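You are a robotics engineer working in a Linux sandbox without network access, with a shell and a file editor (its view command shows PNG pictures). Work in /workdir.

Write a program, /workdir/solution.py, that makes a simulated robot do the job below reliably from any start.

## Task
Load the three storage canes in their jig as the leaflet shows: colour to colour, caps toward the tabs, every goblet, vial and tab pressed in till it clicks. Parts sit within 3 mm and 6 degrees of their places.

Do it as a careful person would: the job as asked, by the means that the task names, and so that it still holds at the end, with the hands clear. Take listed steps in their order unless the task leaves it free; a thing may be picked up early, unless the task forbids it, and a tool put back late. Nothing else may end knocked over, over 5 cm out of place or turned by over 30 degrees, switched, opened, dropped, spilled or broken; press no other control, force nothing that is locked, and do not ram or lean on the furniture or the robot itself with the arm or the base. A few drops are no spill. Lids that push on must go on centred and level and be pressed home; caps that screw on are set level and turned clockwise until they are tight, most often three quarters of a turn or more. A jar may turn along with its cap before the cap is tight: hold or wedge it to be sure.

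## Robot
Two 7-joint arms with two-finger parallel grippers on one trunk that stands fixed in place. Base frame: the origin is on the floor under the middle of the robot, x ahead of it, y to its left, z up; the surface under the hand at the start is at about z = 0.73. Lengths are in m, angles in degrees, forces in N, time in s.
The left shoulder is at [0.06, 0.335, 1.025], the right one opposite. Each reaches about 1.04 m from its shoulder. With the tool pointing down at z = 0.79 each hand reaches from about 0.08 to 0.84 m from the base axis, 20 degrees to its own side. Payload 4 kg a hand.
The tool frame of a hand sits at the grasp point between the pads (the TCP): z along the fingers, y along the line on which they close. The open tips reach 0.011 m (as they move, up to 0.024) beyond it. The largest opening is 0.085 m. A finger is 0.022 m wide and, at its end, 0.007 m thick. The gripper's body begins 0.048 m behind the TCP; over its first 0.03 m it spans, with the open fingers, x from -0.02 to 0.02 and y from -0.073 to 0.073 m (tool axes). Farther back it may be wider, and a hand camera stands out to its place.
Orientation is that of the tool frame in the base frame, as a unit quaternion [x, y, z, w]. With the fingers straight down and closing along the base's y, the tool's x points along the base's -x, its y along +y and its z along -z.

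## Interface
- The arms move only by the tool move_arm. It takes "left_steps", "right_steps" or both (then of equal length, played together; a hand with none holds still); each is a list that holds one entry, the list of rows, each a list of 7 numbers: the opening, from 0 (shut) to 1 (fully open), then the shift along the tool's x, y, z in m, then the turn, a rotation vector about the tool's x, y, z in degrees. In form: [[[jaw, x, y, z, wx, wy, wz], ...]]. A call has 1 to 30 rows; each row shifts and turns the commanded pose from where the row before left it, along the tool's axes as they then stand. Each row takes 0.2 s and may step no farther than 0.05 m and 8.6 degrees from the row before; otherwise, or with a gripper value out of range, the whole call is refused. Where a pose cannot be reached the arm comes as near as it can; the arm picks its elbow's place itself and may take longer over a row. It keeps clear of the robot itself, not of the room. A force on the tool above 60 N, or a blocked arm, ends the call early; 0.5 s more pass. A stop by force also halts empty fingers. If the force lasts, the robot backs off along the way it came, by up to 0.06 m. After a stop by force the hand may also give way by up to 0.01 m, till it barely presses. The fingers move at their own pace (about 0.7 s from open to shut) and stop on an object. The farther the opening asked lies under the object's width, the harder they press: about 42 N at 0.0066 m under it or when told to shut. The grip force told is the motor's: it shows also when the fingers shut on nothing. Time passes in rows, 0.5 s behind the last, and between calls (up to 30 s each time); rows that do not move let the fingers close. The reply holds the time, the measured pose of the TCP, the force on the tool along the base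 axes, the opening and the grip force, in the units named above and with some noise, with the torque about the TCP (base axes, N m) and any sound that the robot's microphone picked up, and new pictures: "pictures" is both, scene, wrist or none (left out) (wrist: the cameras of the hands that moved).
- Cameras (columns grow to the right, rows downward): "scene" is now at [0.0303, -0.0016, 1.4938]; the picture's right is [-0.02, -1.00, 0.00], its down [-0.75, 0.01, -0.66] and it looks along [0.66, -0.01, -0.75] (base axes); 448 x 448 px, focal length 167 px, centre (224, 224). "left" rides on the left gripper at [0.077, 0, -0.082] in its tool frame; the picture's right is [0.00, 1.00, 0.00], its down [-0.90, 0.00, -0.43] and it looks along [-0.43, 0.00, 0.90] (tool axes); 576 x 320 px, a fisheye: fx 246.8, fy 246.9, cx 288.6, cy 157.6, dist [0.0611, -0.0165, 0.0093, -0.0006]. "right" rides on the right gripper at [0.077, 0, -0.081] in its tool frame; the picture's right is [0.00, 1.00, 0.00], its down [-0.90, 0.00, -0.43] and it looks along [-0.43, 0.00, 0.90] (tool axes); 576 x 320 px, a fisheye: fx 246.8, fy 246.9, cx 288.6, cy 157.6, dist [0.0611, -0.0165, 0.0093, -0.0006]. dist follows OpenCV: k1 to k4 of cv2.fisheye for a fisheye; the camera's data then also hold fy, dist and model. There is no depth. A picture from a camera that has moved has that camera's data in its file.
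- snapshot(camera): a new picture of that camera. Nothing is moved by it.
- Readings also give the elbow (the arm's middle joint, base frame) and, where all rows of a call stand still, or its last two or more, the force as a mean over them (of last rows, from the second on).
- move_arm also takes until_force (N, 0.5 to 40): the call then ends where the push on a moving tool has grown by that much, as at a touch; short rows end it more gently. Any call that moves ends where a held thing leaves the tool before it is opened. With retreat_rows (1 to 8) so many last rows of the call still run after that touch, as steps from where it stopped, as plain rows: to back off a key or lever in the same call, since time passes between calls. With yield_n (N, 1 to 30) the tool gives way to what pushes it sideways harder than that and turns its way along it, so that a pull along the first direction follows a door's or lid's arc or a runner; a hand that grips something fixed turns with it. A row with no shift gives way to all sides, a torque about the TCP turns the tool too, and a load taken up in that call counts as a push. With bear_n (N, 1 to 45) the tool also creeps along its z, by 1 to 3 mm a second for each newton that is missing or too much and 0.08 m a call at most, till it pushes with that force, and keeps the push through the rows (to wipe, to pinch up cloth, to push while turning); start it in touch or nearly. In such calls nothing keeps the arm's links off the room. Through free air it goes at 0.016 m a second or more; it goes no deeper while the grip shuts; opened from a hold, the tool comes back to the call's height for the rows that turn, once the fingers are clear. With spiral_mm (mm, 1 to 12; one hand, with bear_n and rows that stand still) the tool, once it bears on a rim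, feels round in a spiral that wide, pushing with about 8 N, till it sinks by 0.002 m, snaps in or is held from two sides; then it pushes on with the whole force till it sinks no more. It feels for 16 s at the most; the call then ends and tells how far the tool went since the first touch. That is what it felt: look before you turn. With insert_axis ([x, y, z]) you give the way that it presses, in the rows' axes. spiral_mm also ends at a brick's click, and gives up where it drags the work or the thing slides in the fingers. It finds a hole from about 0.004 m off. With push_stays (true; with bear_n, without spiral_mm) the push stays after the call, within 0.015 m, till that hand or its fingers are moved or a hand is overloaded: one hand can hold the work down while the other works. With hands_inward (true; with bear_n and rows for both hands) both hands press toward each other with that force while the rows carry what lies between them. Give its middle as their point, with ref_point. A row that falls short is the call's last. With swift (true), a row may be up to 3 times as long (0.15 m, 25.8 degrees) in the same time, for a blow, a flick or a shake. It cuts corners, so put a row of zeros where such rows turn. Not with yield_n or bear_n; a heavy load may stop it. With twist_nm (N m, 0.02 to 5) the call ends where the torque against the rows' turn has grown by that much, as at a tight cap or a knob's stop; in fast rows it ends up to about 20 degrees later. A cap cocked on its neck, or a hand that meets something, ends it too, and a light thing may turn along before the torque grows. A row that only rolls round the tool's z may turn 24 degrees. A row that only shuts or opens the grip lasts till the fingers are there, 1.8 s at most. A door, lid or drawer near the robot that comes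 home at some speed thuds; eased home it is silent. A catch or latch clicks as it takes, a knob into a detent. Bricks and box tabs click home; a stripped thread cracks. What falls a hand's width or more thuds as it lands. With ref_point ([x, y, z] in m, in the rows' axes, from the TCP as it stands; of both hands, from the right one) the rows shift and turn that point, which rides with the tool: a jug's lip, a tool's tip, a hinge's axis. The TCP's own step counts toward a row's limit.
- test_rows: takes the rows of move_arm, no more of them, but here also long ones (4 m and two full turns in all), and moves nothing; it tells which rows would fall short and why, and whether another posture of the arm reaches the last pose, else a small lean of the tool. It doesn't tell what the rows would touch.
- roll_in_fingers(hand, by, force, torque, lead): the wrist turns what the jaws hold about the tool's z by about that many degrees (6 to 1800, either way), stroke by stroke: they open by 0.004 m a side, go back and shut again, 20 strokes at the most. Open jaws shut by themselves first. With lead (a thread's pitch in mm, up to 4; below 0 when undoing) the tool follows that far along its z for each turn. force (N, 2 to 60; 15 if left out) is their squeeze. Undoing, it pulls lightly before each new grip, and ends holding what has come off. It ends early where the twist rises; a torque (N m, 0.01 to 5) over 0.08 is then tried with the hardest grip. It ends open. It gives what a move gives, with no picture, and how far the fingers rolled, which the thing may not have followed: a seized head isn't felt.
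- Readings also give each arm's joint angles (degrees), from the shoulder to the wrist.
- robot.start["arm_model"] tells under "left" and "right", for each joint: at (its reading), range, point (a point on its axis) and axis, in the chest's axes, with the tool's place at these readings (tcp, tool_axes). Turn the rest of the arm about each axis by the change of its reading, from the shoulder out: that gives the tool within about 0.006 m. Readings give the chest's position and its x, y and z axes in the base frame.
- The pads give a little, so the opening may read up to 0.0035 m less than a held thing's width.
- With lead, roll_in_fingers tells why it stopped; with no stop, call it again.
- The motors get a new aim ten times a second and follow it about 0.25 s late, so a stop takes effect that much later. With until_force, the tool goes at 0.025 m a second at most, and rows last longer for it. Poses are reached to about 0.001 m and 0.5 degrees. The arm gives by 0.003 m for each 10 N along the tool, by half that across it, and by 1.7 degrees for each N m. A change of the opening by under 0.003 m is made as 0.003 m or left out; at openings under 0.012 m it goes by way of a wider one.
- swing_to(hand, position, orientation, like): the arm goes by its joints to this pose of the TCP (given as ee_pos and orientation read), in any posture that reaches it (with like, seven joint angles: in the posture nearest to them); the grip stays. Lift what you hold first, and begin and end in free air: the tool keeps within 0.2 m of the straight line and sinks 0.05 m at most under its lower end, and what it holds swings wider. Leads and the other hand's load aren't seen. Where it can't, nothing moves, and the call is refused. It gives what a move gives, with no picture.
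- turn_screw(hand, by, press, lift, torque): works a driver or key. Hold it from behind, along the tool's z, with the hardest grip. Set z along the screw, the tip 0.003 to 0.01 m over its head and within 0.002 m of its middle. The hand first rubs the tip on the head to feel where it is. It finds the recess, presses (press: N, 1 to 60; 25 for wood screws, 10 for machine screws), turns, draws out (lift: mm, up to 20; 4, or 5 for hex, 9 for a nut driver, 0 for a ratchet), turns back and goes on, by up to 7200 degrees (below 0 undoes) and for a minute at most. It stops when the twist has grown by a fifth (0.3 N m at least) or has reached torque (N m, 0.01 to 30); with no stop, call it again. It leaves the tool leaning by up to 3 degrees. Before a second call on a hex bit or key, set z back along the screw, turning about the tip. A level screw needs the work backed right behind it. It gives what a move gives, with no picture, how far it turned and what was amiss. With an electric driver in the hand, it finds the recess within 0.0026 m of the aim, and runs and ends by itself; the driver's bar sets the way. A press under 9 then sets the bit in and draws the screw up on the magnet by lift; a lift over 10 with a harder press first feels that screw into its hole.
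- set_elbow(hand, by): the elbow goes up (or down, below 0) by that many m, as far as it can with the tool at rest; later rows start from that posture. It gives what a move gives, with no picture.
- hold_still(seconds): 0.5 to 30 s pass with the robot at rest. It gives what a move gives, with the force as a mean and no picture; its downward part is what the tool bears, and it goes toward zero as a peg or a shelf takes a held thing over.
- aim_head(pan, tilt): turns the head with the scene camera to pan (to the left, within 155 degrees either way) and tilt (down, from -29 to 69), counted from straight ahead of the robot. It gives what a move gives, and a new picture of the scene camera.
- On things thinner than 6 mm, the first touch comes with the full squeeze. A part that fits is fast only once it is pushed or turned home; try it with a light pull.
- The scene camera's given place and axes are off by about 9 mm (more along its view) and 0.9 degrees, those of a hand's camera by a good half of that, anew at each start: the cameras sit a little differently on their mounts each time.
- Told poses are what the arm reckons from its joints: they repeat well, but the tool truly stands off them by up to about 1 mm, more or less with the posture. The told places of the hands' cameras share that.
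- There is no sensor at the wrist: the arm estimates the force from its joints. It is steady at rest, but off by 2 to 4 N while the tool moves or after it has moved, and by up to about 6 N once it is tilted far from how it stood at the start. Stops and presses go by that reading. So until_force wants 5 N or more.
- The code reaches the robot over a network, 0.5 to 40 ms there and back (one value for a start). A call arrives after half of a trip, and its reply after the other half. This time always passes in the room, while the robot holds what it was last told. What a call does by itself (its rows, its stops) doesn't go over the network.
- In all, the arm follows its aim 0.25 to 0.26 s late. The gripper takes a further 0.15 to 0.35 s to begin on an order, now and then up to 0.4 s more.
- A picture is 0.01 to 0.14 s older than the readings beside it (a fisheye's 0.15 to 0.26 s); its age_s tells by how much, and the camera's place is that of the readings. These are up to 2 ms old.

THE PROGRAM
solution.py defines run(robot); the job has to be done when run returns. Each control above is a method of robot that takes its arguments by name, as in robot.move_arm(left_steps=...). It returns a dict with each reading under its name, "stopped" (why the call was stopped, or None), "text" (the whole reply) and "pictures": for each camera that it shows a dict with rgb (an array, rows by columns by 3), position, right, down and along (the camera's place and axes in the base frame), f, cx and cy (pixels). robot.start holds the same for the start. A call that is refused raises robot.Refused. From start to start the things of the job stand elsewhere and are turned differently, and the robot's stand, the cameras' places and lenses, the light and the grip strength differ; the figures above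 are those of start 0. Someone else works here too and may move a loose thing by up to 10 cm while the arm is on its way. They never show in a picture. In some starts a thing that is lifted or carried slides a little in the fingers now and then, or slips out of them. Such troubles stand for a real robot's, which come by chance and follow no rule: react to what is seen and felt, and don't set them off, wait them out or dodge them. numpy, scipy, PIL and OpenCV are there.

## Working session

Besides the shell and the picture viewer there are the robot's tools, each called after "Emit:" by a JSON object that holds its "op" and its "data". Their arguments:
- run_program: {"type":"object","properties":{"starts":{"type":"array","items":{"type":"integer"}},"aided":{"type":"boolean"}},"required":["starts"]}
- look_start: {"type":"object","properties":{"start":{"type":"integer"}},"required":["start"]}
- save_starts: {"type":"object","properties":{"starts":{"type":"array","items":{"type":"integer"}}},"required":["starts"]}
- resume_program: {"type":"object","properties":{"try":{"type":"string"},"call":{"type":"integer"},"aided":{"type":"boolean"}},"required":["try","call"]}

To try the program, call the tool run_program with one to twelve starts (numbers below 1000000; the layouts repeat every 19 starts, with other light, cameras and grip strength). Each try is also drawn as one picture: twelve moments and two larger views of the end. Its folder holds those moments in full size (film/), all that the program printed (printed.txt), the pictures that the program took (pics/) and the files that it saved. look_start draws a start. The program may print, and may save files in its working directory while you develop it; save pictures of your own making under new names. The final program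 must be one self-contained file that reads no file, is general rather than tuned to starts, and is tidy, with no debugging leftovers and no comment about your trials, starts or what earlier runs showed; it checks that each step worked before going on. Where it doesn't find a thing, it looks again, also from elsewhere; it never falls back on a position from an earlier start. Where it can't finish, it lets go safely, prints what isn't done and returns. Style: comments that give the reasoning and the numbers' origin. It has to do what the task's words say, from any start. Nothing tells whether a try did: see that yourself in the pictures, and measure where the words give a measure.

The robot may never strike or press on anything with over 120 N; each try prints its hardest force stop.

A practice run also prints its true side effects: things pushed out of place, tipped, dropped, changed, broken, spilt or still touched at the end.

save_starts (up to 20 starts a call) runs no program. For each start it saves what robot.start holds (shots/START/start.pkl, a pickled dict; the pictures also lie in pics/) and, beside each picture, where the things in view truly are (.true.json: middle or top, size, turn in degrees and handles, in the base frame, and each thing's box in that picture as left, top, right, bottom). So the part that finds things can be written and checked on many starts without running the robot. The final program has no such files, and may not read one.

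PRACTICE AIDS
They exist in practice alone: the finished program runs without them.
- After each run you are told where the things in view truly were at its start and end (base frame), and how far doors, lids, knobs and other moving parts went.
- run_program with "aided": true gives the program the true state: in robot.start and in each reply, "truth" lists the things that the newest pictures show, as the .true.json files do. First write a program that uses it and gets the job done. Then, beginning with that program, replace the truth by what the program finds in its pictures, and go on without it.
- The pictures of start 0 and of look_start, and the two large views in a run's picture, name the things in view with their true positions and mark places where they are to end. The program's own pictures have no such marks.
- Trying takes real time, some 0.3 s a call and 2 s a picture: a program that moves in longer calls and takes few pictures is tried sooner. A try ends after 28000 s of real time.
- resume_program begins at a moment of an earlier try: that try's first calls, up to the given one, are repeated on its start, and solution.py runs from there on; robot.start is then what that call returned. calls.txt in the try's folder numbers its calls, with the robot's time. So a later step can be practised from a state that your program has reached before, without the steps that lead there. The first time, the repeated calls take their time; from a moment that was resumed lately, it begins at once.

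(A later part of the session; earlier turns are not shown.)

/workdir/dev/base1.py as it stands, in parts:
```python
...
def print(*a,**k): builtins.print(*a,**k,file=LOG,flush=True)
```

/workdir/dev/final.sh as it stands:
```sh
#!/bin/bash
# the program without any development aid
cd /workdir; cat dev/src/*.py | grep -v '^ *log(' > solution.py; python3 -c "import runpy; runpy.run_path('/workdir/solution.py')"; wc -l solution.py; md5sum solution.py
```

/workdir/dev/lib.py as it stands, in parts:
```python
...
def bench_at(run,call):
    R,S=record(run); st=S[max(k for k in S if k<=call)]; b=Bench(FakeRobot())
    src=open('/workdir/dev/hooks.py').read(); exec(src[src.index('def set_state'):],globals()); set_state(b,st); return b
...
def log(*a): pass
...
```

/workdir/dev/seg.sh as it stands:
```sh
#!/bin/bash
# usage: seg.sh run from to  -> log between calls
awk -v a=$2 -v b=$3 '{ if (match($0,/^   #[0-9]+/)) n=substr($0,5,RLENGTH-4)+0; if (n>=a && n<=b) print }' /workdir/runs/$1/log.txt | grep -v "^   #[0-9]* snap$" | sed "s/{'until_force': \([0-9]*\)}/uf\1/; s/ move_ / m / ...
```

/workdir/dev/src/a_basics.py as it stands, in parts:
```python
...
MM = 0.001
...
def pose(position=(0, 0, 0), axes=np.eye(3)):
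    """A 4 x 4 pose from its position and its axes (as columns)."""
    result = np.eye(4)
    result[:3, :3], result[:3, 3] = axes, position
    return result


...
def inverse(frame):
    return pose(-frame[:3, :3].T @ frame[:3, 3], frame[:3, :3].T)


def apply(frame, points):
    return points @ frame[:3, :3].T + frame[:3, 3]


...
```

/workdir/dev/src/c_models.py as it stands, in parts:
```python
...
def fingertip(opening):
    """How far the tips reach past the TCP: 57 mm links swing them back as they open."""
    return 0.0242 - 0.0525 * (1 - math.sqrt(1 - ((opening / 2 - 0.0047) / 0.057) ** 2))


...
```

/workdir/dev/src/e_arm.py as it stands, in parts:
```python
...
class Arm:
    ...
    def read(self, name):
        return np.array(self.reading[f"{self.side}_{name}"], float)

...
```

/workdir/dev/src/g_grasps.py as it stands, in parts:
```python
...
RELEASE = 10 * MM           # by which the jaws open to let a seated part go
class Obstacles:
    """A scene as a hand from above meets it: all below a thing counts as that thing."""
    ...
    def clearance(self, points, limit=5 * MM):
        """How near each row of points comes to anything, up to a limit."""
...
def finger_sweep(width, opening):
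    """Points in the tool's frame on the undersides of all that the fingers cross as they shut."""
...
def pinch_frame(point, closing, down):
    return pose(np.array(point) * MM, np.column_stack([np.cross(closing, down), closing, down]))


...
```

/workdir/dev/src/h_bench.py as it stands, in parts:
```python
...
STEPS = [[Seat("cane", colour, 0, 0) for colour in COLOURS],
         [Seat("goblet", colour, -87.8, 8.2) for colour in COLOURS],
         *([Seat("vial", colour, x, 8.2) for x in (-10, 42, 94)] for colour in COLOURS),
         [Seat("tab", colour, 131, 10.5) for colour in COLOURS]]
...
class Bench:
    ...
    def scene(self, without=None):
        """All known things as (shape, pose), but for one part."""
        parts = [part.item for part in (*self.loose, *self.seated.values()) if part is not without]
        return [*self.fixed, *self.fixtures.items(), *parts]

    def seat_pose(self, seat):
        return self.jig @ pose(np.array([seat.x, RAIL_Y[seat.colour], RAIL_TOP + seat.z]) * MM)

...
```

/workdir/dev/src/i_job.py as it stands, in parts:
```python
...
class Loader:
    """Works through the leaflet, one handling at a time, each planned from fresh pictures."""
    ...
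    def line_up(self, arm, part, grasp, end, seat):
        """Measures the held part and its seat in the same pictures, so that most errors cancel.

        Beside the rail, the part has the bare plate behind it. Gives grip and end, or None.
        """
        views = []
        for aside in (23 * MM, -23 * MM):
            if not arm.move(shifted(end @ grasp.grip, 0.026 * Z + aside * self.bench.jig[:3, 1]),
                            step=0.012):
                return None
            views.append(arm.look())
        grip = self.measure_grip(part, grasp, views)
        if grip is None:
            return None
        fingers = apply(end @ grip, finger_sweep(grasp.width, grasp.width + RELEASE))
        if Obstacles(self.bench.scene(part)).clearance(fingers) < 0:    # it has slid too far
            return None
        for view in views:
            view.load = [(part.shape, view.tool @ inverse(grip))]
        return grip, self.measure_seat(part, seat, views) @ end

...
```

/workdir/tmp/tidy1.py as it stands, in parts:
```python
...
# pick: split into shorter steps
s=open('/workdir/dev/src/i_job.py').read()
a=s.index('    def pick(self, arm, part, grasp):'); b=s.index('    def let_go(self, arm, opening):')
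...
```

```bash
cd /workdir && export OMP_NUM_THREADS=1 && cat > tmp/g5.py <<'E'
exec(open('/workdir/dev/lib.py').read())
b=bench_at('021_start28',292); L=Loader(b)
p=next(p for p in b.loose if str(p)=='red goblet'); seat=STEPS[1][0]
O=Obstacles(b.scene(p)); J=lambda P: np.round(apply(inverse(b.jig),P)/MM,1)
for dip in (4.5,5,5.5,6,6.5,7):
  for dy in (0,-0.05,0.23):
    grip=pinch_frame((0,dy,0),Y,-Z)@pose((0,0,dip*MM-fingertip(12.4*MM)))
    f=apply(b.seat_pose(seat)@grip,finger_sweep(12.4*MM,22.4*MM)); c=O.clearance(f[:,None])
    print(dip,dy,round(c.min()/MM,2),J(f[c.argmin()]))
E
python3 tmp/g5.py; grep -h "^held" runs/02[01]*/log.txt | wc -l; python3 - <<'E'
import glob,re,collections,numpy as np
d=collections.defaultdict(list)
for f in glob.glob('/workdir/runs/02[01]*/log.txt'):
    for l in open(f):
        if l.startswith('>> handle'): k=l.split()[4]
        if l.startswith('held'): d[k].append([float(x) for x in re.findall(r'-?\d+\.\d*',l)[1:7]])
for k,v in d.items(): v=np.array(v); print(k,len(v),'mean',v.mean(0).round(2),'sd',v.std(0).round(2),'maxabs',np.abs(v).max(0))
E
```

```text
4.5 0 5.0 [-76.8 -39.8  21.7]
4.5 -0.05 5.0 [-76.8 -39.9  21.7]
4.5 0.23 5.0 [-76.8 -39.6  21.7]
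5 0 3.6 [-76.8 -39.8  21.2]
5 -0.05 3.6 [-76.8 -39.9  21.2]
5 0.23 3.6 [-79.5 -37.5  21.2]
5.5 0 2.1 [-76.8 -39.8  20.7]
5.5 -0.05 2.1 [-76.8 -39.9  20.7]
5.5 0.23 2.1 [-76.8 -39.6  20.7]
6 0 0.6 [-76.8 -39.8  20.2]
6 -0.05 0.6 [-76.8 -39.9  20.2]
6 0.23 0.6 [-76.8 -39.6  20.2]
6.5 0 0.2 [-79.5 -39.8  19.7]
6.5 -0.05 0.15 [-79.5 -39.9  19.7]
6.5 0.23 -0.03 [-82.3 -52.   19.7]
7 0 0.2 [-79.5 -39.8  19.2]
7 -0.05 0.15 [-98.8 -39.9  19.2]
7 0.23 -0.03 [-79.5 -52.   19.2]
652
cane 108 mean [ 0.07 -0.1   0.03 -0.12 -1.39 -0.01] sd [0.4  0.32 0.65 0.18 1.9  0.11] maxabs [1.81 1.13 2.8  0.54 6.86 0.25]
goblet 112 mean [-0.02 -0.12  0.03  0.01 -0.21 -0.02] sd [0.52 0.35 1.01 0.03 1.25 0.22] maxabs [1.14 0.83 2.52 0.11 4.15 0.54]
vial 324 mean [-0.14 -0.11  0.15  0.   -0.37 -0.  ] sd [0.41 0.31 0.4  0.02 0.77 0.16] maxabs [1.3  1.09 1.28 0.09 5.84 0.57]
tab 108 mean [ 0.22  0.   -0.    0.    0.03 -0.  ] sd [0.36 0.14 0.17 0.03 0.09 0.03] maxabs [1.39 0.39 0.39 0.07 0.21 0.07]
```

```bash
cd /workdir && python3 - <<'E'
p='dev/src/i_job.py'; s=open(p).read()
a='''        fingers = apply(end @ grip, finger_sweep(grasp.width, grasp.width + RELEASE))
        if Obstacles(self.bench.scene(part)).clearance(fingers) < 0:    # it has slid too far
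            return None
'''
b='''        # It may have slid so far that a finger would land on a clip; its depth is 2 mm uncertain.
        fingers = apply(end @ grip, finger_sweep(grasp.width, grasp.width + RELEASE))
        if Obstacles(self.bench.scene(part)).clearance(fingers + 2 * MM * Z) < 0.3 * MM:
            return None
'''
assert a in s; open(p,'w').write(s.replace(a,b))
E
dev/seg.sh 021_start52 440 480 190; dev/seg.sh 021_start55 858 885 190
```

```text
 #440 m l t634 [822.3 299.2 813.9] F [1.25, -0.13, -0.48] w 0.0688 
 #441 m l t635 [822.3 299.2 813.9] F [1.28, -0.14, -0.49] w 0.0587 
 #442 swing l t637 [868.6 229.3 821.9] F [2.6, -1.0, 0.1] w 0.0587 
 #443 m l t639 [870.3 228.6 783.3] F [2.0, 1.0, 0.6] w 0.0587 uf9 
 #444 m l t640 [870.2 228.8 782.8] F [1.82, -0.02, 0.38] w 0.0587 
last look 0.87 [-0.4 0.17 -0.21] rot [ 0.02 0. -0.1 ]
 #446 m l t640 [871.5 227.8 778.8] F [0.8, -0.1, 0.2] w 0.0587 
 #447 m l t642 [883. 223.7 756.9] F [0.9, -0.2, -1.4] w 0.0587 uf7 
 #448 m l t644 [884.1 223.4 759.4] F [0.08, -0.06, 1.13] w 0.0127 
 #449 m l t645 [882.9 223.9 756.1] F [0.06, -0.33, 0.99] w 0.0593 
 #450 m l t647 [873.9 227.4 774.9] F [1.5, 0.0, -0.1] w 0.0593 
 #451 m l t648 [874.5 228. 822.3] F [1.8, -0.1, -0.2] w 0.0593 
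<< pick TROUBLE
>> handle =========== red vial [888.8 221.4 738. ] ypr [-87.4 0.5 -0.1] seat -10 call 451
<< best left bench cost 11.4 grasp 6.7 w47.0 open59.0 slant 29>30 tool [882.7 223.8 757.4] ypr [ -22.6 -29.8 -179.5] (2s cpu)
 #452 swing l t653 [805.9 162.8 817.9] F [0.1, -0.5, -0.7] w 0.0593 
 #453 m l t654 [805.8 162.9 817.7] F [0.05, -0.51, -0.62] w 0.0593 
 #455 swing l t655 [863.6 226.7 814.3] F [1.3, -0.8, -1.5] w 0.0593 
 #456 m l t656 [863.7 227. 815.2] F [1.21, -0.83, -1.3] w 0.0593 
 #458 swing l t659 [817.4 287.2 820.8] F [1.3, -0.5, 1.0] w 0.0593 
 #459 m l t660 [817.6 287.3 821.1] F [0.64, -0.12, 0.21] w 0.0593 
<< refit True 3 views q0.85 [905.6 210.4 737.9] ypr [-28. 1.1 -0. ] (4s cpu)
<< best left bench cost 7.6 grasp 2.9 w12.4 open24.4 slant 28>30 tool [895.3 215.9 760.1] ypr [ -28. -28.9 -180. ] (2s cpu)
 #461 m l t668 [817.5 287.3 821. ] F [0.65, -0.09, 0.19] w 0.0239 
 #462 swing l t670 [882.8 223. 826.1] F [0.5, 1.0, -0.2] w 0.0239 
 #463 m l t672 [883.4 222.8 785.7] F [0.6, -0.2, 0.2] w 0.0239 uf9 
 #464 m l t673 [883.4 222.8 786. ] F [0.6, -0.17, 0.28] w 0.0239 
last look 0.87 [-0.07 -0.1 -0.15] rot [ 0.01 0.08 -0.03]
 #466 m l t674 [885.6 221.9 782. ] F [1.2, 0.7, 0.2] w 0.0239 
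 #467 m l t676 [896.6 216.6 760. ] F [1.5, -0.7, 1.1] w 0.0239 uf7 
 #468 m l t677 [896.6 216.8 760. ] F [1.24, -0.7, 1.24] w 0.0123 
 #469 m l t678 [897.4 216.4 775.6] F [0.7, 0.7, -0.4] w 0.0123 uf30 
 #470 m l t680 [896.7 216.4 810.3] F [1.8, 0.0, 0.2] w 0.0123 
<< pick ok
 #471 swing l t681 [864. 220.8 841.2] F [-0.1, 0.1, -1.4] w 0.0123 
 #472 swing l t685 [479. -82.6 834.2] F [1.4, 0.4, -0.8] w 0.0123 
 #473 swing l t686 [ 468.3 -118.6 810.1] F [1.3, 1.0, -0.9] w 0.0123 
 #474 m l t688 [ 468.8 -117.4 770.6] F [2.7, 1.2, 1.1] w 0.0123 uf9 
 #475 m l t690 [ 468.5 -118.3 759.4] F [0.6, 1.7, 3.8] w 0.0123 uf7 
 #476 m l t692 [ 468.6 -118. 759.4] F [1.62, 1.08, -0.67] w 0.022 
 #477 m l t693 [ 468.2 -107.8 773.8] F [1.1, -0.3, -1.3] w 0.022 
 #478 m l t695 [ 468.5 -108. 825.8] F [1.9, 0.4, 0.2] w 0.022 
>> handle =========== red vial [757.4 191.1 736.2] ypr [84.8 -1. -0. ] seat -10 call 478
<< best left bench cost 6.3 grasp 1.2 w46.0 open58.0 slant 10>10 tool [757.6 190.8 754.7] ypr [ -5.3 -10. -179. ] (3s cpu)
 #479 swing l t704 [695.2 132. 823.3] F [1.0, -0.8, 0.3] w 0.022 
 #480 m l t705 [695.2 131.6 823.7] F [1.02, -0.87, 0.34] w 0.022 
 #858 m r t1185 [ 602.4 -225.6 826.4] F [-0.1, 0.8, -0.3] w 0.0263 
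>> handle =========== red tab [ 745.6 -314.3 735.7] ypr [-158.6 84.7 -32.5] seat 131 call 858
<< best right bench cost 6.2 grasp 0.8 w16.0 open28.0 slant 15>55 tool [ 742.8 -320.1 759.1] ypr [-126.9 15.5 177. ] (1s cpu)
 #859 swing r t1188 [ 703.4 -212.9 823.8] F [0.3, -0.2, -0.6] w 0.0263 
 #860 m r t1189 [ 703.3 -212.6 824. ] F [0.38, -0.14, -0.61] w 0.0263 
 #862 swing r t1190 [ 737.1 -325.2 823.7] F [-0.6, 1.9, -0.9] w 0.0263 
 #863 m r t1191 [ 737.6 -325.2 823.9] F [-0.39, 1.94, -1.07] w 0.0263 
TROUBLE travel right no route [ 737.6 -325.2 823.9] ypr [-126.8 -0.3 180. ] -> [ 824.1 -325.8 831.7] ypr [-125.3 11.5 -163.5]
<< refit True 2 views q0.72 [ 745.7 -313.8 734.8] ypr [-15.3 86.2 108.3] (1s cpu)
<< best right bench cost 7.4 grasp 1.9 w16.0 open28.0 slant 21>54 tool [ 739.5 -320.3 759. ] ypr [-122.3 21.2 -176.1] (3s cpu)
 #865 m r t1196 [ 737.6 -325.2 824. ] F [-0.41, 1.93, -1.08] w 0.0385 
 #866 m r t1197 [ 737.6 -325.2 824. ] F [-0.42, 1.92, -1.07] w 0.0284 
 #867 swing r t1200 [ 732. -328. 827.7] F [-1.2, 1.7, -0.5] w 0.0284 
 #868 m r t1202 [ 732.1 -328.2 786.7] F [-0.7, 0.8, -0.1] w 0.0284 uf9 
 #869 m r t1203 [ 732.2 -328.1 786.9] F [-0.72, 0.84, -0.05] w 0.0284 
last look 0.52 [-0.92 -0.19 -0.01] rot [0.02 0.43 0.34]
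 #871 m r t1203 [ 733.8 -326. 782.8] F [-1.0, 0.7, -0.4] w 0.0284 
 #872 m r t1205 [ 740.4 -318.8 759. ] F [-1.1, -0.1, 0.0] w 0.0284 uf7 
 #873 m r t1206 [ 740.4 -318.9 759.2] F [-1.15, -0.14, 0.44] w 0.0166 
 #874 m r t1208 [ 740.4 -318.7 773.8] F [-1.7, 0.1, -2.2] w 0.0166 uf30 
 #875 m r t1209 [ 740.6 -319.2 812.8] F [-1.4, 0.1, -2.0] w 0.0166 
<< pick ok
 #876 swing r t1211 [ 690.6 -242.4 862.4] F [-0.1, -0.1, 0.0] w 0.0166 
 #877 swing r t1216 [422.4 -63.1 851.3] F [-0.3, 1.1, 0.2] w 0.0166 
 #878 swing r t1217 [417.7 -58.9 805.3] F [-0.9, -0.1, 1.3] w 0.0166 
 #879 m r t1219 [417.8 -59.3 766.9] F [-0.7, 0.9, 2.0] w 0.0166 uf9 
 #880 m r t1221 [417.6 -59.6 753.1] F [-0.3, -0.8, 4.9] w 0.0166 uf7 
 #881 m r t1222 [418.1 -59.4 752.9] F [0.59, -0.31, 4.64] w 0.0259 
 #882 m r t1223 [417.3 -43.5 763.3] F [-0.8, 0.4, 0.5] w 0.0263 
 #883 m r t1225 [417.7 -43.5 822.8] F [-0.3, 0.9, 0.3] w 0.0263 
>> handle =========== red tab [417.8 -81.1 738.5] ypr [-90.2 -0. -0. ] seat 131 call 883
<< best right SEAT cost 0.3 grasp 0.0 w16.0 open28.0 slant 0>0 tool [417.8 -83.1 760.6] ypr [-90.2 -0. 180. ] (1s cpu)
 #884 swing r t1230 [323.6 -25.2 826.1] F [-1.0, 0.2, 0.0] w 0.0263 
 #885 m r t1230 [323.7 -25.3 826. ] F [-1.07, 0.13, -0.02] w 0.0263 
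```

```bash
cd /workdir && dev/final.sh && wc solution.py && python -c "import ast;ast.parse(open('solution.py').read())" && sed -n 1,420p solution.py
```

```text
2268 solution.py
8b6e9725f3bf7ceee331fcf17396d62a  solution.py
  2268  14343 111086 solution.py
"""Loads three storage canes in their jig, in the order of the leaflet.

The hand cameras are calibrated on the jig, and the parts are found by fitting their shapes to the
colour edges in several pictures. Each handling is planned from close pictures: a part goes straight
into its seat if it can, else it is first laid down or tipped over to be taken anew. A part counts
as seated by its click, and all are checked by sight at the end.

Lengths are in m unless a comment or a factor MM says otherwise, angles in degrees, forces in N.
"""
import collections
import functools
import itertools
import math

import cv2
import numpy as np
from scipy.spatial import ConvexHull, cKDTree
from scipy.spatial.transform import Rotation

MM = 0.001
BENCH_Z = 0.730                     # height of the bench top, from the task
X, Y, Z = np.eye(3)
RED, BLUE, GREEN, PINK, DARK, PALE, OTHER, PRINTED, NOTHING = range(9)
COLOURS = (RED, BLUE, GREEN)        # the leaflet's order
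COLOUR_NAME = {RED: "red", BLUE: "blue", GREEN: "green"}


# ---------------------------------------------------------------- rigid poses

def pose(position=(0, 0, 0), axes=np.eye(3)):
    """A 4 x 4 pose from its position and its axes (as columns)."""
    result = np.eye(4)
    result[:3, :3], result[:3, 3] = axes, position
    return result


def turn(axis, degrees):
    """The pose that turns about an axis through the origin."""
    return pose(axes=Rotation.from_rotvec(np.asarray(axis) * degrees, degrees=True).as_matrix())


def shifted(frame, offset):
    """A pose moved by an offset in the base's axes."""
    return pose(offset) @ frame


def inverse(frame):
    return pose(-frame[:3, :3].T @ frame[:3, 3], frame[:3, :3].T)


def apply(frame, points):
    return points @ frame[:3, :3].T + frame[:3, 3]


def unit(vectors):
    return vectors / (np.linalg.norm(vectors, axis=-1, keepdims=True) + 1e-12)


def angle_between(a, b):
    return math.degrees(math.acos(np.clip(unit(a) @ unit(b), -1, 1)))


def distance_between(a, b):
    return np.linalg.norm(a[:3, 3] - b[:3, 3])


def turn_between(a, b):
    """Degrees by which two poses differ in orientation."""
    return math.degrees(Rotation.from_matrix(a[:3, :3].T @ b[:3, :3]).magnitude())


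def heading(vector):
    return math.degrees(math.atan2(vector[1], vector[0]))


def laid(position, yaw):
    """A level pose at a position, its x axis at a heading."""
    return pose(position) @ turn(Z, yaw)


def along(position, axis):
    """The pose whose x lies along an axis and whose y is level."""
    axis = unit(axis)
    side = unit(np.cross(Z, axis)) if abs(axis[2]) < 0.999 else Y
    return pose(position, np.column_stack([axis, side, np.cross(axis, side)]))


def ramp(value, low, high):
    """0 at low, 1 at high, straight between them."""
    return np.clip((value - low) / (high - low), 0, 1)


# ---------------------------------------------------------------- shapes

class Solid:
    """A convex piece of one colour, given by its corners in mm."""

    def __init__(self, corners, colour, rims=False):
        self.corners = np.asarray(corners, float) * MM
        self.colour = colour
        planes = ConvexHull(self.corners).equations
        self.planes = planes[np.unique(planes.round(6) + 0.0, axis=0, return_index=True)[1]]
        self.centre = self.corners.mean(0)
        self.radius = np.linalg.norm(self.corners - self.centre, axis=1).max()
        self.rims = rims            # its square edges border another colour, outline or not

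    def edges(self):
        """Each edge as its two ends and the normals of its two faces."""
        on_face = np.abs(self.corners @ self.planes[:, :3].T + self.planes[:, 3]) < 1e-7
        for i, j in itertools.combinations(range(len(self.planes)), 2):
            shared = self.corners[on_face[:, i] & on_face[:, j]]
            if len(shared) == 2:
                yield shared[0], shared[1], self.planes[i, :3], self.planes[j, :3]

    def depth(self, points):
        """About the distance of points from the solid; below zero inside it."""
        return (points @ self.planes[:, :3].T + self.planes[:, 3]).max(-1)


def box(x, y, z, colour, rims=False):
    return Solid(list(itertools.product(x, y, z)), colour, rims)


class Shape:
    """A rigid thing made of solids: what a camera sees of it and what a finger may hit."""

    def __init__(self, solids, spacing=1.5 * MM):
        self.solids, self.spacing = solids, spacing
        self.corners = np.vstack([solid.corners for solid in solids])

    def edge_samples(self):
        """Points on the edges, with each edge's direction, its faces' normals and rim flag."""
        rows = []
        for solid in self.solids:
            for a, b, first, second in solid.edges():
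                count = max(1, round(np.linalg.norm(b - a) / self.spacing))
                rim = solid.rims and abs(first @ second) < 0.5
                rows += [(a + (b - a) * (k + 0.5) / count, unit(b - a), first, second, rim)
                         for k in range(count)]
        return tuple(np.array(column) for column in zip(*rows))

    def skin(self):
        """Points all over the surface, close enough that no finger fits between them."""
        points = [self.corners, self.edge_samples[0]]
        for solid in self.solids:
            low, high = solid.corners.min(0), solid.corners.max(0)
            axes = [np.linspace(a, b, int((b - a) / (2 * self.spacing)) + 2)
                    for a, b in zip(low, high)]
            grid = np.stack(np.meshgrid(*axes), -1).reshape(-1, 3)
            points.append(grid[np.abs(solid.depth(grid)) < 0.3 * MM])
        points = np.vstack(points)
        return points[np.unique(np.round(points / MM), axis=0, return_index=True)[1]]

    def depth(self, points):
        return np.min([solid.depth(points) for solid in self.solids], axis=0)


def cast(scene, origin, rays):
    """Colour of what each ray meets first in a scene of (shape, pose), and that item's index."""
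    nearest = np.full(len(rays), np.inf)
    colour, owner = np.full(len(rays), NOTHING), np.full(len(rays), -1)
    for index, (shape, frame) in enumerate(scene):
        start, local = apply(inverse(frame), origin), rays @ frame[:3, :3]
        for solid in shape.solids:
            to_centre = solid.centre - start
            near = np.flatnonzero(to_centre @ to_centre - (local @ to_centre) ** 2
                                  < solid.radius ** 2)
            if not len(near):
                continue
            slope = local[near] @ solid.planes[:, :3].T
            slope[np.abs(slope) < 1e-9] = 1e-9
            reach = -(solid.planes[:, :3] @ start + solid.planes[:, 3]) / slope
            enter = np.where(slope < 0, reach, -np.inf).max(1)
            leave = np.where(slope > 0, reach, np.inf).min(1)
            hit = (enter < leave) & (enter > 0) & (enter < nearest[near])
            near = near[hit]
            nearest[near], colour[near], owner[near] = enter[hit], solid.colour, index
    return colour, owner


# All sizes below are in mm and were measured in close pictures of the hand cameras.
# The jig's frame: origin on the bench under its middle, x along the rails toward
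# "TABS THIS END", y away from the robot.
RAIL_Y = {RED: -46, BLUE: 0, GREEN: 46}
RAIL_TOP, PLATE_TOP = 18, 8
CLIPS = (-120, -56, -23, 29, 81)    # along a cane, from its middle
STRIP = 2                           # thickness of a cane's strip
RADIUS = 6.2                        # of goblets and vials
TAB_SIZE = np.array([12, 16, 17])


def tube(x, colour):
    """A length of goblet or vial, along x."""
    angles = np.linspace(0, 2 * np.pi, 20, endpoint=False)
    return Solid([(end, RADIUS * math.cos(a), RADIUS * math.sin(a)) for end in x for a in angles],
                 colour, rims=True)


def pocket(end, y, colour):
    """One of a rail's two end blocks: a back wall and two cheeks, all with lead-in slopes."""
    back = [(145.6, PLATE_TOP), (145.6, 21.8), (148.7, 25.3), (157.6, 25.3), (157.6, PLATE_TOP)]
    solids = [Solid([(end * x, y + side, z) for x, z in back for side in (-10.3, 10.3)], colour)]
    cheek = [(6.4, PLATE_TOP), (6.4, 21.8), (9, 25.3), (10.3, 25.3), (10.3, PLATE_TOP)]
    for side in (-1, 1):
        solids.append(Solid([(end * x, y + side * w, z) for w, z in cheek for x in (139.5, 147)],
                            colour))
    return solids


def jig_shape():
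    solids = [box((-172, 172), (-75, 75), (-30, PLATE_TOP), OTHER)]     # down into the bench
    for colour, y in RAIL_Y.items():
        solids.append(box((-145.6, 145.6), (y - 6.3, y + 6.3), (PLATE_TOP, RAIL_TOP), DARK))
        solids += pocket(-1, y, colour) + pocket(1, y, colour)
    return Shape(solids, 2 * MM)


def cane_shape(colour):
    """Origin under the strip's middle, x toward the blade, z up between the clips."""
    solids = [box((-145, 145), (-6, 6), (0, STRIP), colour),
              box((-138.3, -137), (-6, 6), (STRIP, 12), colour),      # the goblet's foot rest
              box((130, 132.4), (-3.7, 3.7), (STRIP, 11), colour)]    # the blade for the tab
    for x, side in itertools.product(CLIPS, (-1, 1)):
        solids.append(box((x - 5, x + 5), (side * 6.7, side * 8.2), (0, 12.8), colour))
    return Shape(solids, 2 * MM)


def goblet_shape(colour):
    """Origin in the middle, x toward the white cap."""
    return Shape([tube((-47.5, 35), colour), tube((35, 47.5), OTHER)])


def vial_shape(colour):
    """Origin in the middle, x toward the coloured cap; a pink band lies near the foot."""
    return Shape([tube((10.5, 23), colour), tube((-13.6, 10.5), OTHER),
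                  tube((-19.6, -13.6), PINK), tube((-23, -19.6), OTHER)])


def tab_shape(colour):
    """Origin in the middle, x along the cane, z from the slot to the white label."""
    return Shape([box((-6, 6), (-8, 8), (-8.5, 8.5), colour),
                  box((-5, 5), (-6.5, 6.5), (8.5, 8.7), OTHER, rims=True)], 1 * MM)


def pale_topped(x, y, z):
    """A block of a tray: its top is pale and its sides lie in shade."""
    return [box(x, y, (z[0], z[1] - 0.1), OTHER), box(x, y, (z[1] - 0.1, z[1]), PALE, rims=True)]


def tray_shape(half_x, half_y, cradles, half_length, posts):
    """A plate with cradles: each a ridge along y with two posts at its left end."""
    solids = pale_topped((-half_x, half_x), (-half_y, half_y), (0, 4))
    for x, y in cradles:
        solids += pale_topped((x - 4, x + 4), (y - half_length, y + half_length), (4, 12))
        solids += [box((x + side * 6.7, x + side * 10), (y + posts - 3, y + posts + 3),
                       (4, 20.5), OTHER) for side in (-1, 1)]
    return Shape(solids, 2 * MM)


JIG = jig_shape()
# The vials' tray, the goblets' tray and the canes' rack stand loose and are only in the way.
TRAYS = (tray_shape(108, 70, [(x, 36) for x in range(-88, 89, 44)]
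                    + [(x, -36) for x in range(-88, 45, 44)], 16, 12.5),
         tray_shape(64, 62, [(-44, 0), (0, 0), (44, 0)], 36, 32),
         Shape(pale_topped((-50, 50), (-75, 75), (0, 4))
               + pale_topped((-56.5, 56.5), (75, 87), (0, 12))
               + pale_topped((-56.5, 56.5), (-87, -75), (0, 12)), 2 * MM))
SHAPES = {(kind, colour): build(colour) for colour in COLOURS
          for kind, build in (("cane", cane_shape), ("goblet", goblet_shape),
                              ("vial", vial_shape), ("tab", tab_shape))}


def fingertip(opening):
    """How far the tips reach past the TCP: 57 mm links swing them back as they open."""
    return 0.0242 - 0.0525 * (1 - math.sqrt(1 - ((opening / 2 - 0.0047) / 0.057) ** 2))


@functools.lru_cache(maxsize=None)
def gripper_shape(opening_mm):
    """Fingers and palm in the tool's frame: what the hand's own camera sees of it."""
    half, tip = opening_mm / 2, fingertip(opening_mm * MM) / MM
    solids = [box((-20, 20), (-40, 40), (-100, -48), OTHER)]
    for side in (-1, 1):
        links = [(half + 1, tip - 37), (half + 14, tip - 37), (half + 33, tip - 44),
                 (65 + half / 4, -64 - half / 3), (62 + half / 4, -75 - half / 3), (5, -92)]
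        pad, thin, thick = (side * (half + thickness) for thickness in (0, 7.2, 13.5))
        solids += [box((-11, 11), (pad, thin), (tip - 38, tip), OTHER),
                   box((-11, 11), (pad, thick), (tip - 40, tip - 6.3), OTHER),
                   Solid([(x, side * y, z) for y, z in links for x in (-19, 19)], OTHER)]
    return Shape(solids, 6 * MM)


# Behind the gripper: its coupling, the hand camera with its bracket, and the wrist.
WRIST = Shape([box((-58, 42), (-42, 42), (-135, -80), OTHER),
               box((40, 102), (-28, 28), (-125, -72), OTHER),
               box((-48, 88), (-48, 48), (-190, -125), OTHER),
               box((-50, 50), (-50, 50), (-300, -190), OTHER)], 12 * MM)


def leaflet(foot, y):
    """A leaflet on its stand, 310 mm long and leaning back 29 degrees, and the room under it."""
    outline = [(foot, 0), (foot + 150, 275), (450, 275), (450, 0)]
    return Solid([(x, side, z) for x, z in outline for side in y], PRINTED)


# The fixed surroundings, from the jig's middle along the base's axes: two walls, this job's
# leaflet, and beyond the yellow line the neighbour's leaflet and rig.
FURNITURE = Shape([box((-1500, 1500), (-900, -457), (-700, 1500), OTHER),
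                   box((450, 900), (-900, 1500), (-700, 1500), OTHER),
                   leaflet(230, (-212, 212)), leaflet(165, (525, 1100)),
                   box((-125, 130), (580, 1100), (0, 190), OTHER)])
BENCH = Shape([box((-360, 450), (-430, 1100), (-30, 0), OTHER)])
# The bench's blue name plate, and the neighbour's small things just beyond the yellow line.
ODDMENTS = Shape([box((-348, -313), (-102, 102), (0, 0.3), BLUE),
                  box((-114, -60), (378, 414), (0, 22), OTHER),
                  box((-114, -40), (440, 467), (0, 20), OTHER),
                  box((-114, -38), (493, 547), (0, 24), RED),
                  box((-13, 17), (392, 422), (0, 22), OTHER),
                  box((55, 91), (392, 428), (0, 20), OTHER),
                  box((64, 92), (460, 488), (0, 17), BLUE),
                  box((-1, 25), (455, 481), (0, 58), RED),
                  box((-14, 115), (517, 575), (0, 15), PINK)], 3 * MM)
# Loose things stand no taller than this; a travelling hand keeps above it.
CLUTTER = Shape([box((-400, 450), (-460, 1100), (-50, 42), OTHER),
                 box((-130, 130), (375, 600), (0, 60), OTHER)])
BENCH_LOW, BENCH_HIGH = np.array([-0.37, -0.46]), np.array([0.42, 0.56])    # where parts can lie

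# ---------------------------------------------------------------- cameras

BENCH_GREY = np.array([131, 134, 133])     # the bench's median colour over many cameras


class Camera:
    """What has been learnt of one hand's camera: its true seat on the mount and its colour cast.

    The arms reckon the same place up to 2 mm apart; base turns this one's poses into common ones.
    """

    def __init__(self, picture, tool):
        self.mount = inverse(tool) @ told_place(picture)
        self.base, self.error = np.eye(4), np.eye(4)
        self.gain = np.ones(3, np.float32)


def told_place(picture):
    axes = np.column_stack([picture["right"], picture["down"], picture["along"]])
    return pose(picture["position"], Rotation.from_matrix(axes).as_matrix())


def likeness(rgb, colour):
    """How much pixels look like a colour, 0 to 1, whether in shade or in a highlight."""
    r, g, b = rgb[..., 0], rgb[..., 1], rgb[..., 2]
    total = r + g + b + 40
    if colour == RED:
        return ramp((r - np.maximum(g, b)) / total, 0.10, 0.20)
    if colour == GREEN:
        return ramp(np.minimum((g - r) / total, 2.5 * (g - b) / total), 0.05, 0.14)
    if colour == BLUE:
        return ramp(np.minimum((b - r) / total, 2.5 * (b - g) / total), 0.08, 0.17)
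    if colour == PINK:
        return (ramp((r - g) / total, 0.025, 0.07) * ramp((b - g) / total, -0.04, -0.015)
                * ramp((r - g) / total, 0.28, 0.18))
    if colour == PALE:      # the trays, half again as bright as the bench, on a row of pixels
        return ramp(total / total.max(-1, keepdims=True), 0.76, 0.92)
    return ramp(total, 420, 260)


class View:
    """One fisheye picture with the pose from which it was taken."""

    def __init__(self, picture, camera, opening):
        self.picture, self.camera, self.opening = picture, camera, opening
        self.told = told_place(picture)
        self.load = []      # what the fingers hold, once it has been measured
        self.focal = np.array([picture["f"], picture["fy"]])
        self.middle = np.array([picture["cx"], picture["cy"]])

    @property
    def tool(self):
        return self.camera.base @ self.told @ inverse(self.camera.mount)

    @property
    def place(self):
        return self.camera.base @ self.told @ self.camera.error

    @property
    def eye(self):
        return self.place[:3, 3]

    @property
    def fingers(self):
        return gripper_shape(round(self.opening / MM)), self.tool

    def rgb(self):
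        return self.picture["rgb"].astype(np.float32) * self.camera.gain

    def _stretch(self, angle):
        return 1 + np.polyval(np.append(self.picture["dist"][::-1], 0), angle * angle)

    def project(self, points):
        local = apply(inverse(self.place), points)
        radius = np.hypot(local[..., 0], local[..., 1]) + 1e-12
        angle = np.arctan2(radius, local[..., 2])
        scale = angle * self._stretch(np.minimum(angle, 1.5)) / radius
        return self.middle + self.focal * local[..., :2] * scale[..., None]

    def rays(self, pixels):
        flat = (pixels - self.middle) / self.focal
        radius = np.linalg.norm(flat, axis=-1) + 1e-12
        angle = radius
        for _ in range(6):
            angle = radius / self._stretch(np.minimum(angle, 1.5))
        local = np.concatenate([flat * (np.sin(angle) / radius)[..., None],
                                np.cos(angle)[..., None]], -1)
        return local @ self.place[:3, :3].T

    def on_level(self, pixels, height):
```

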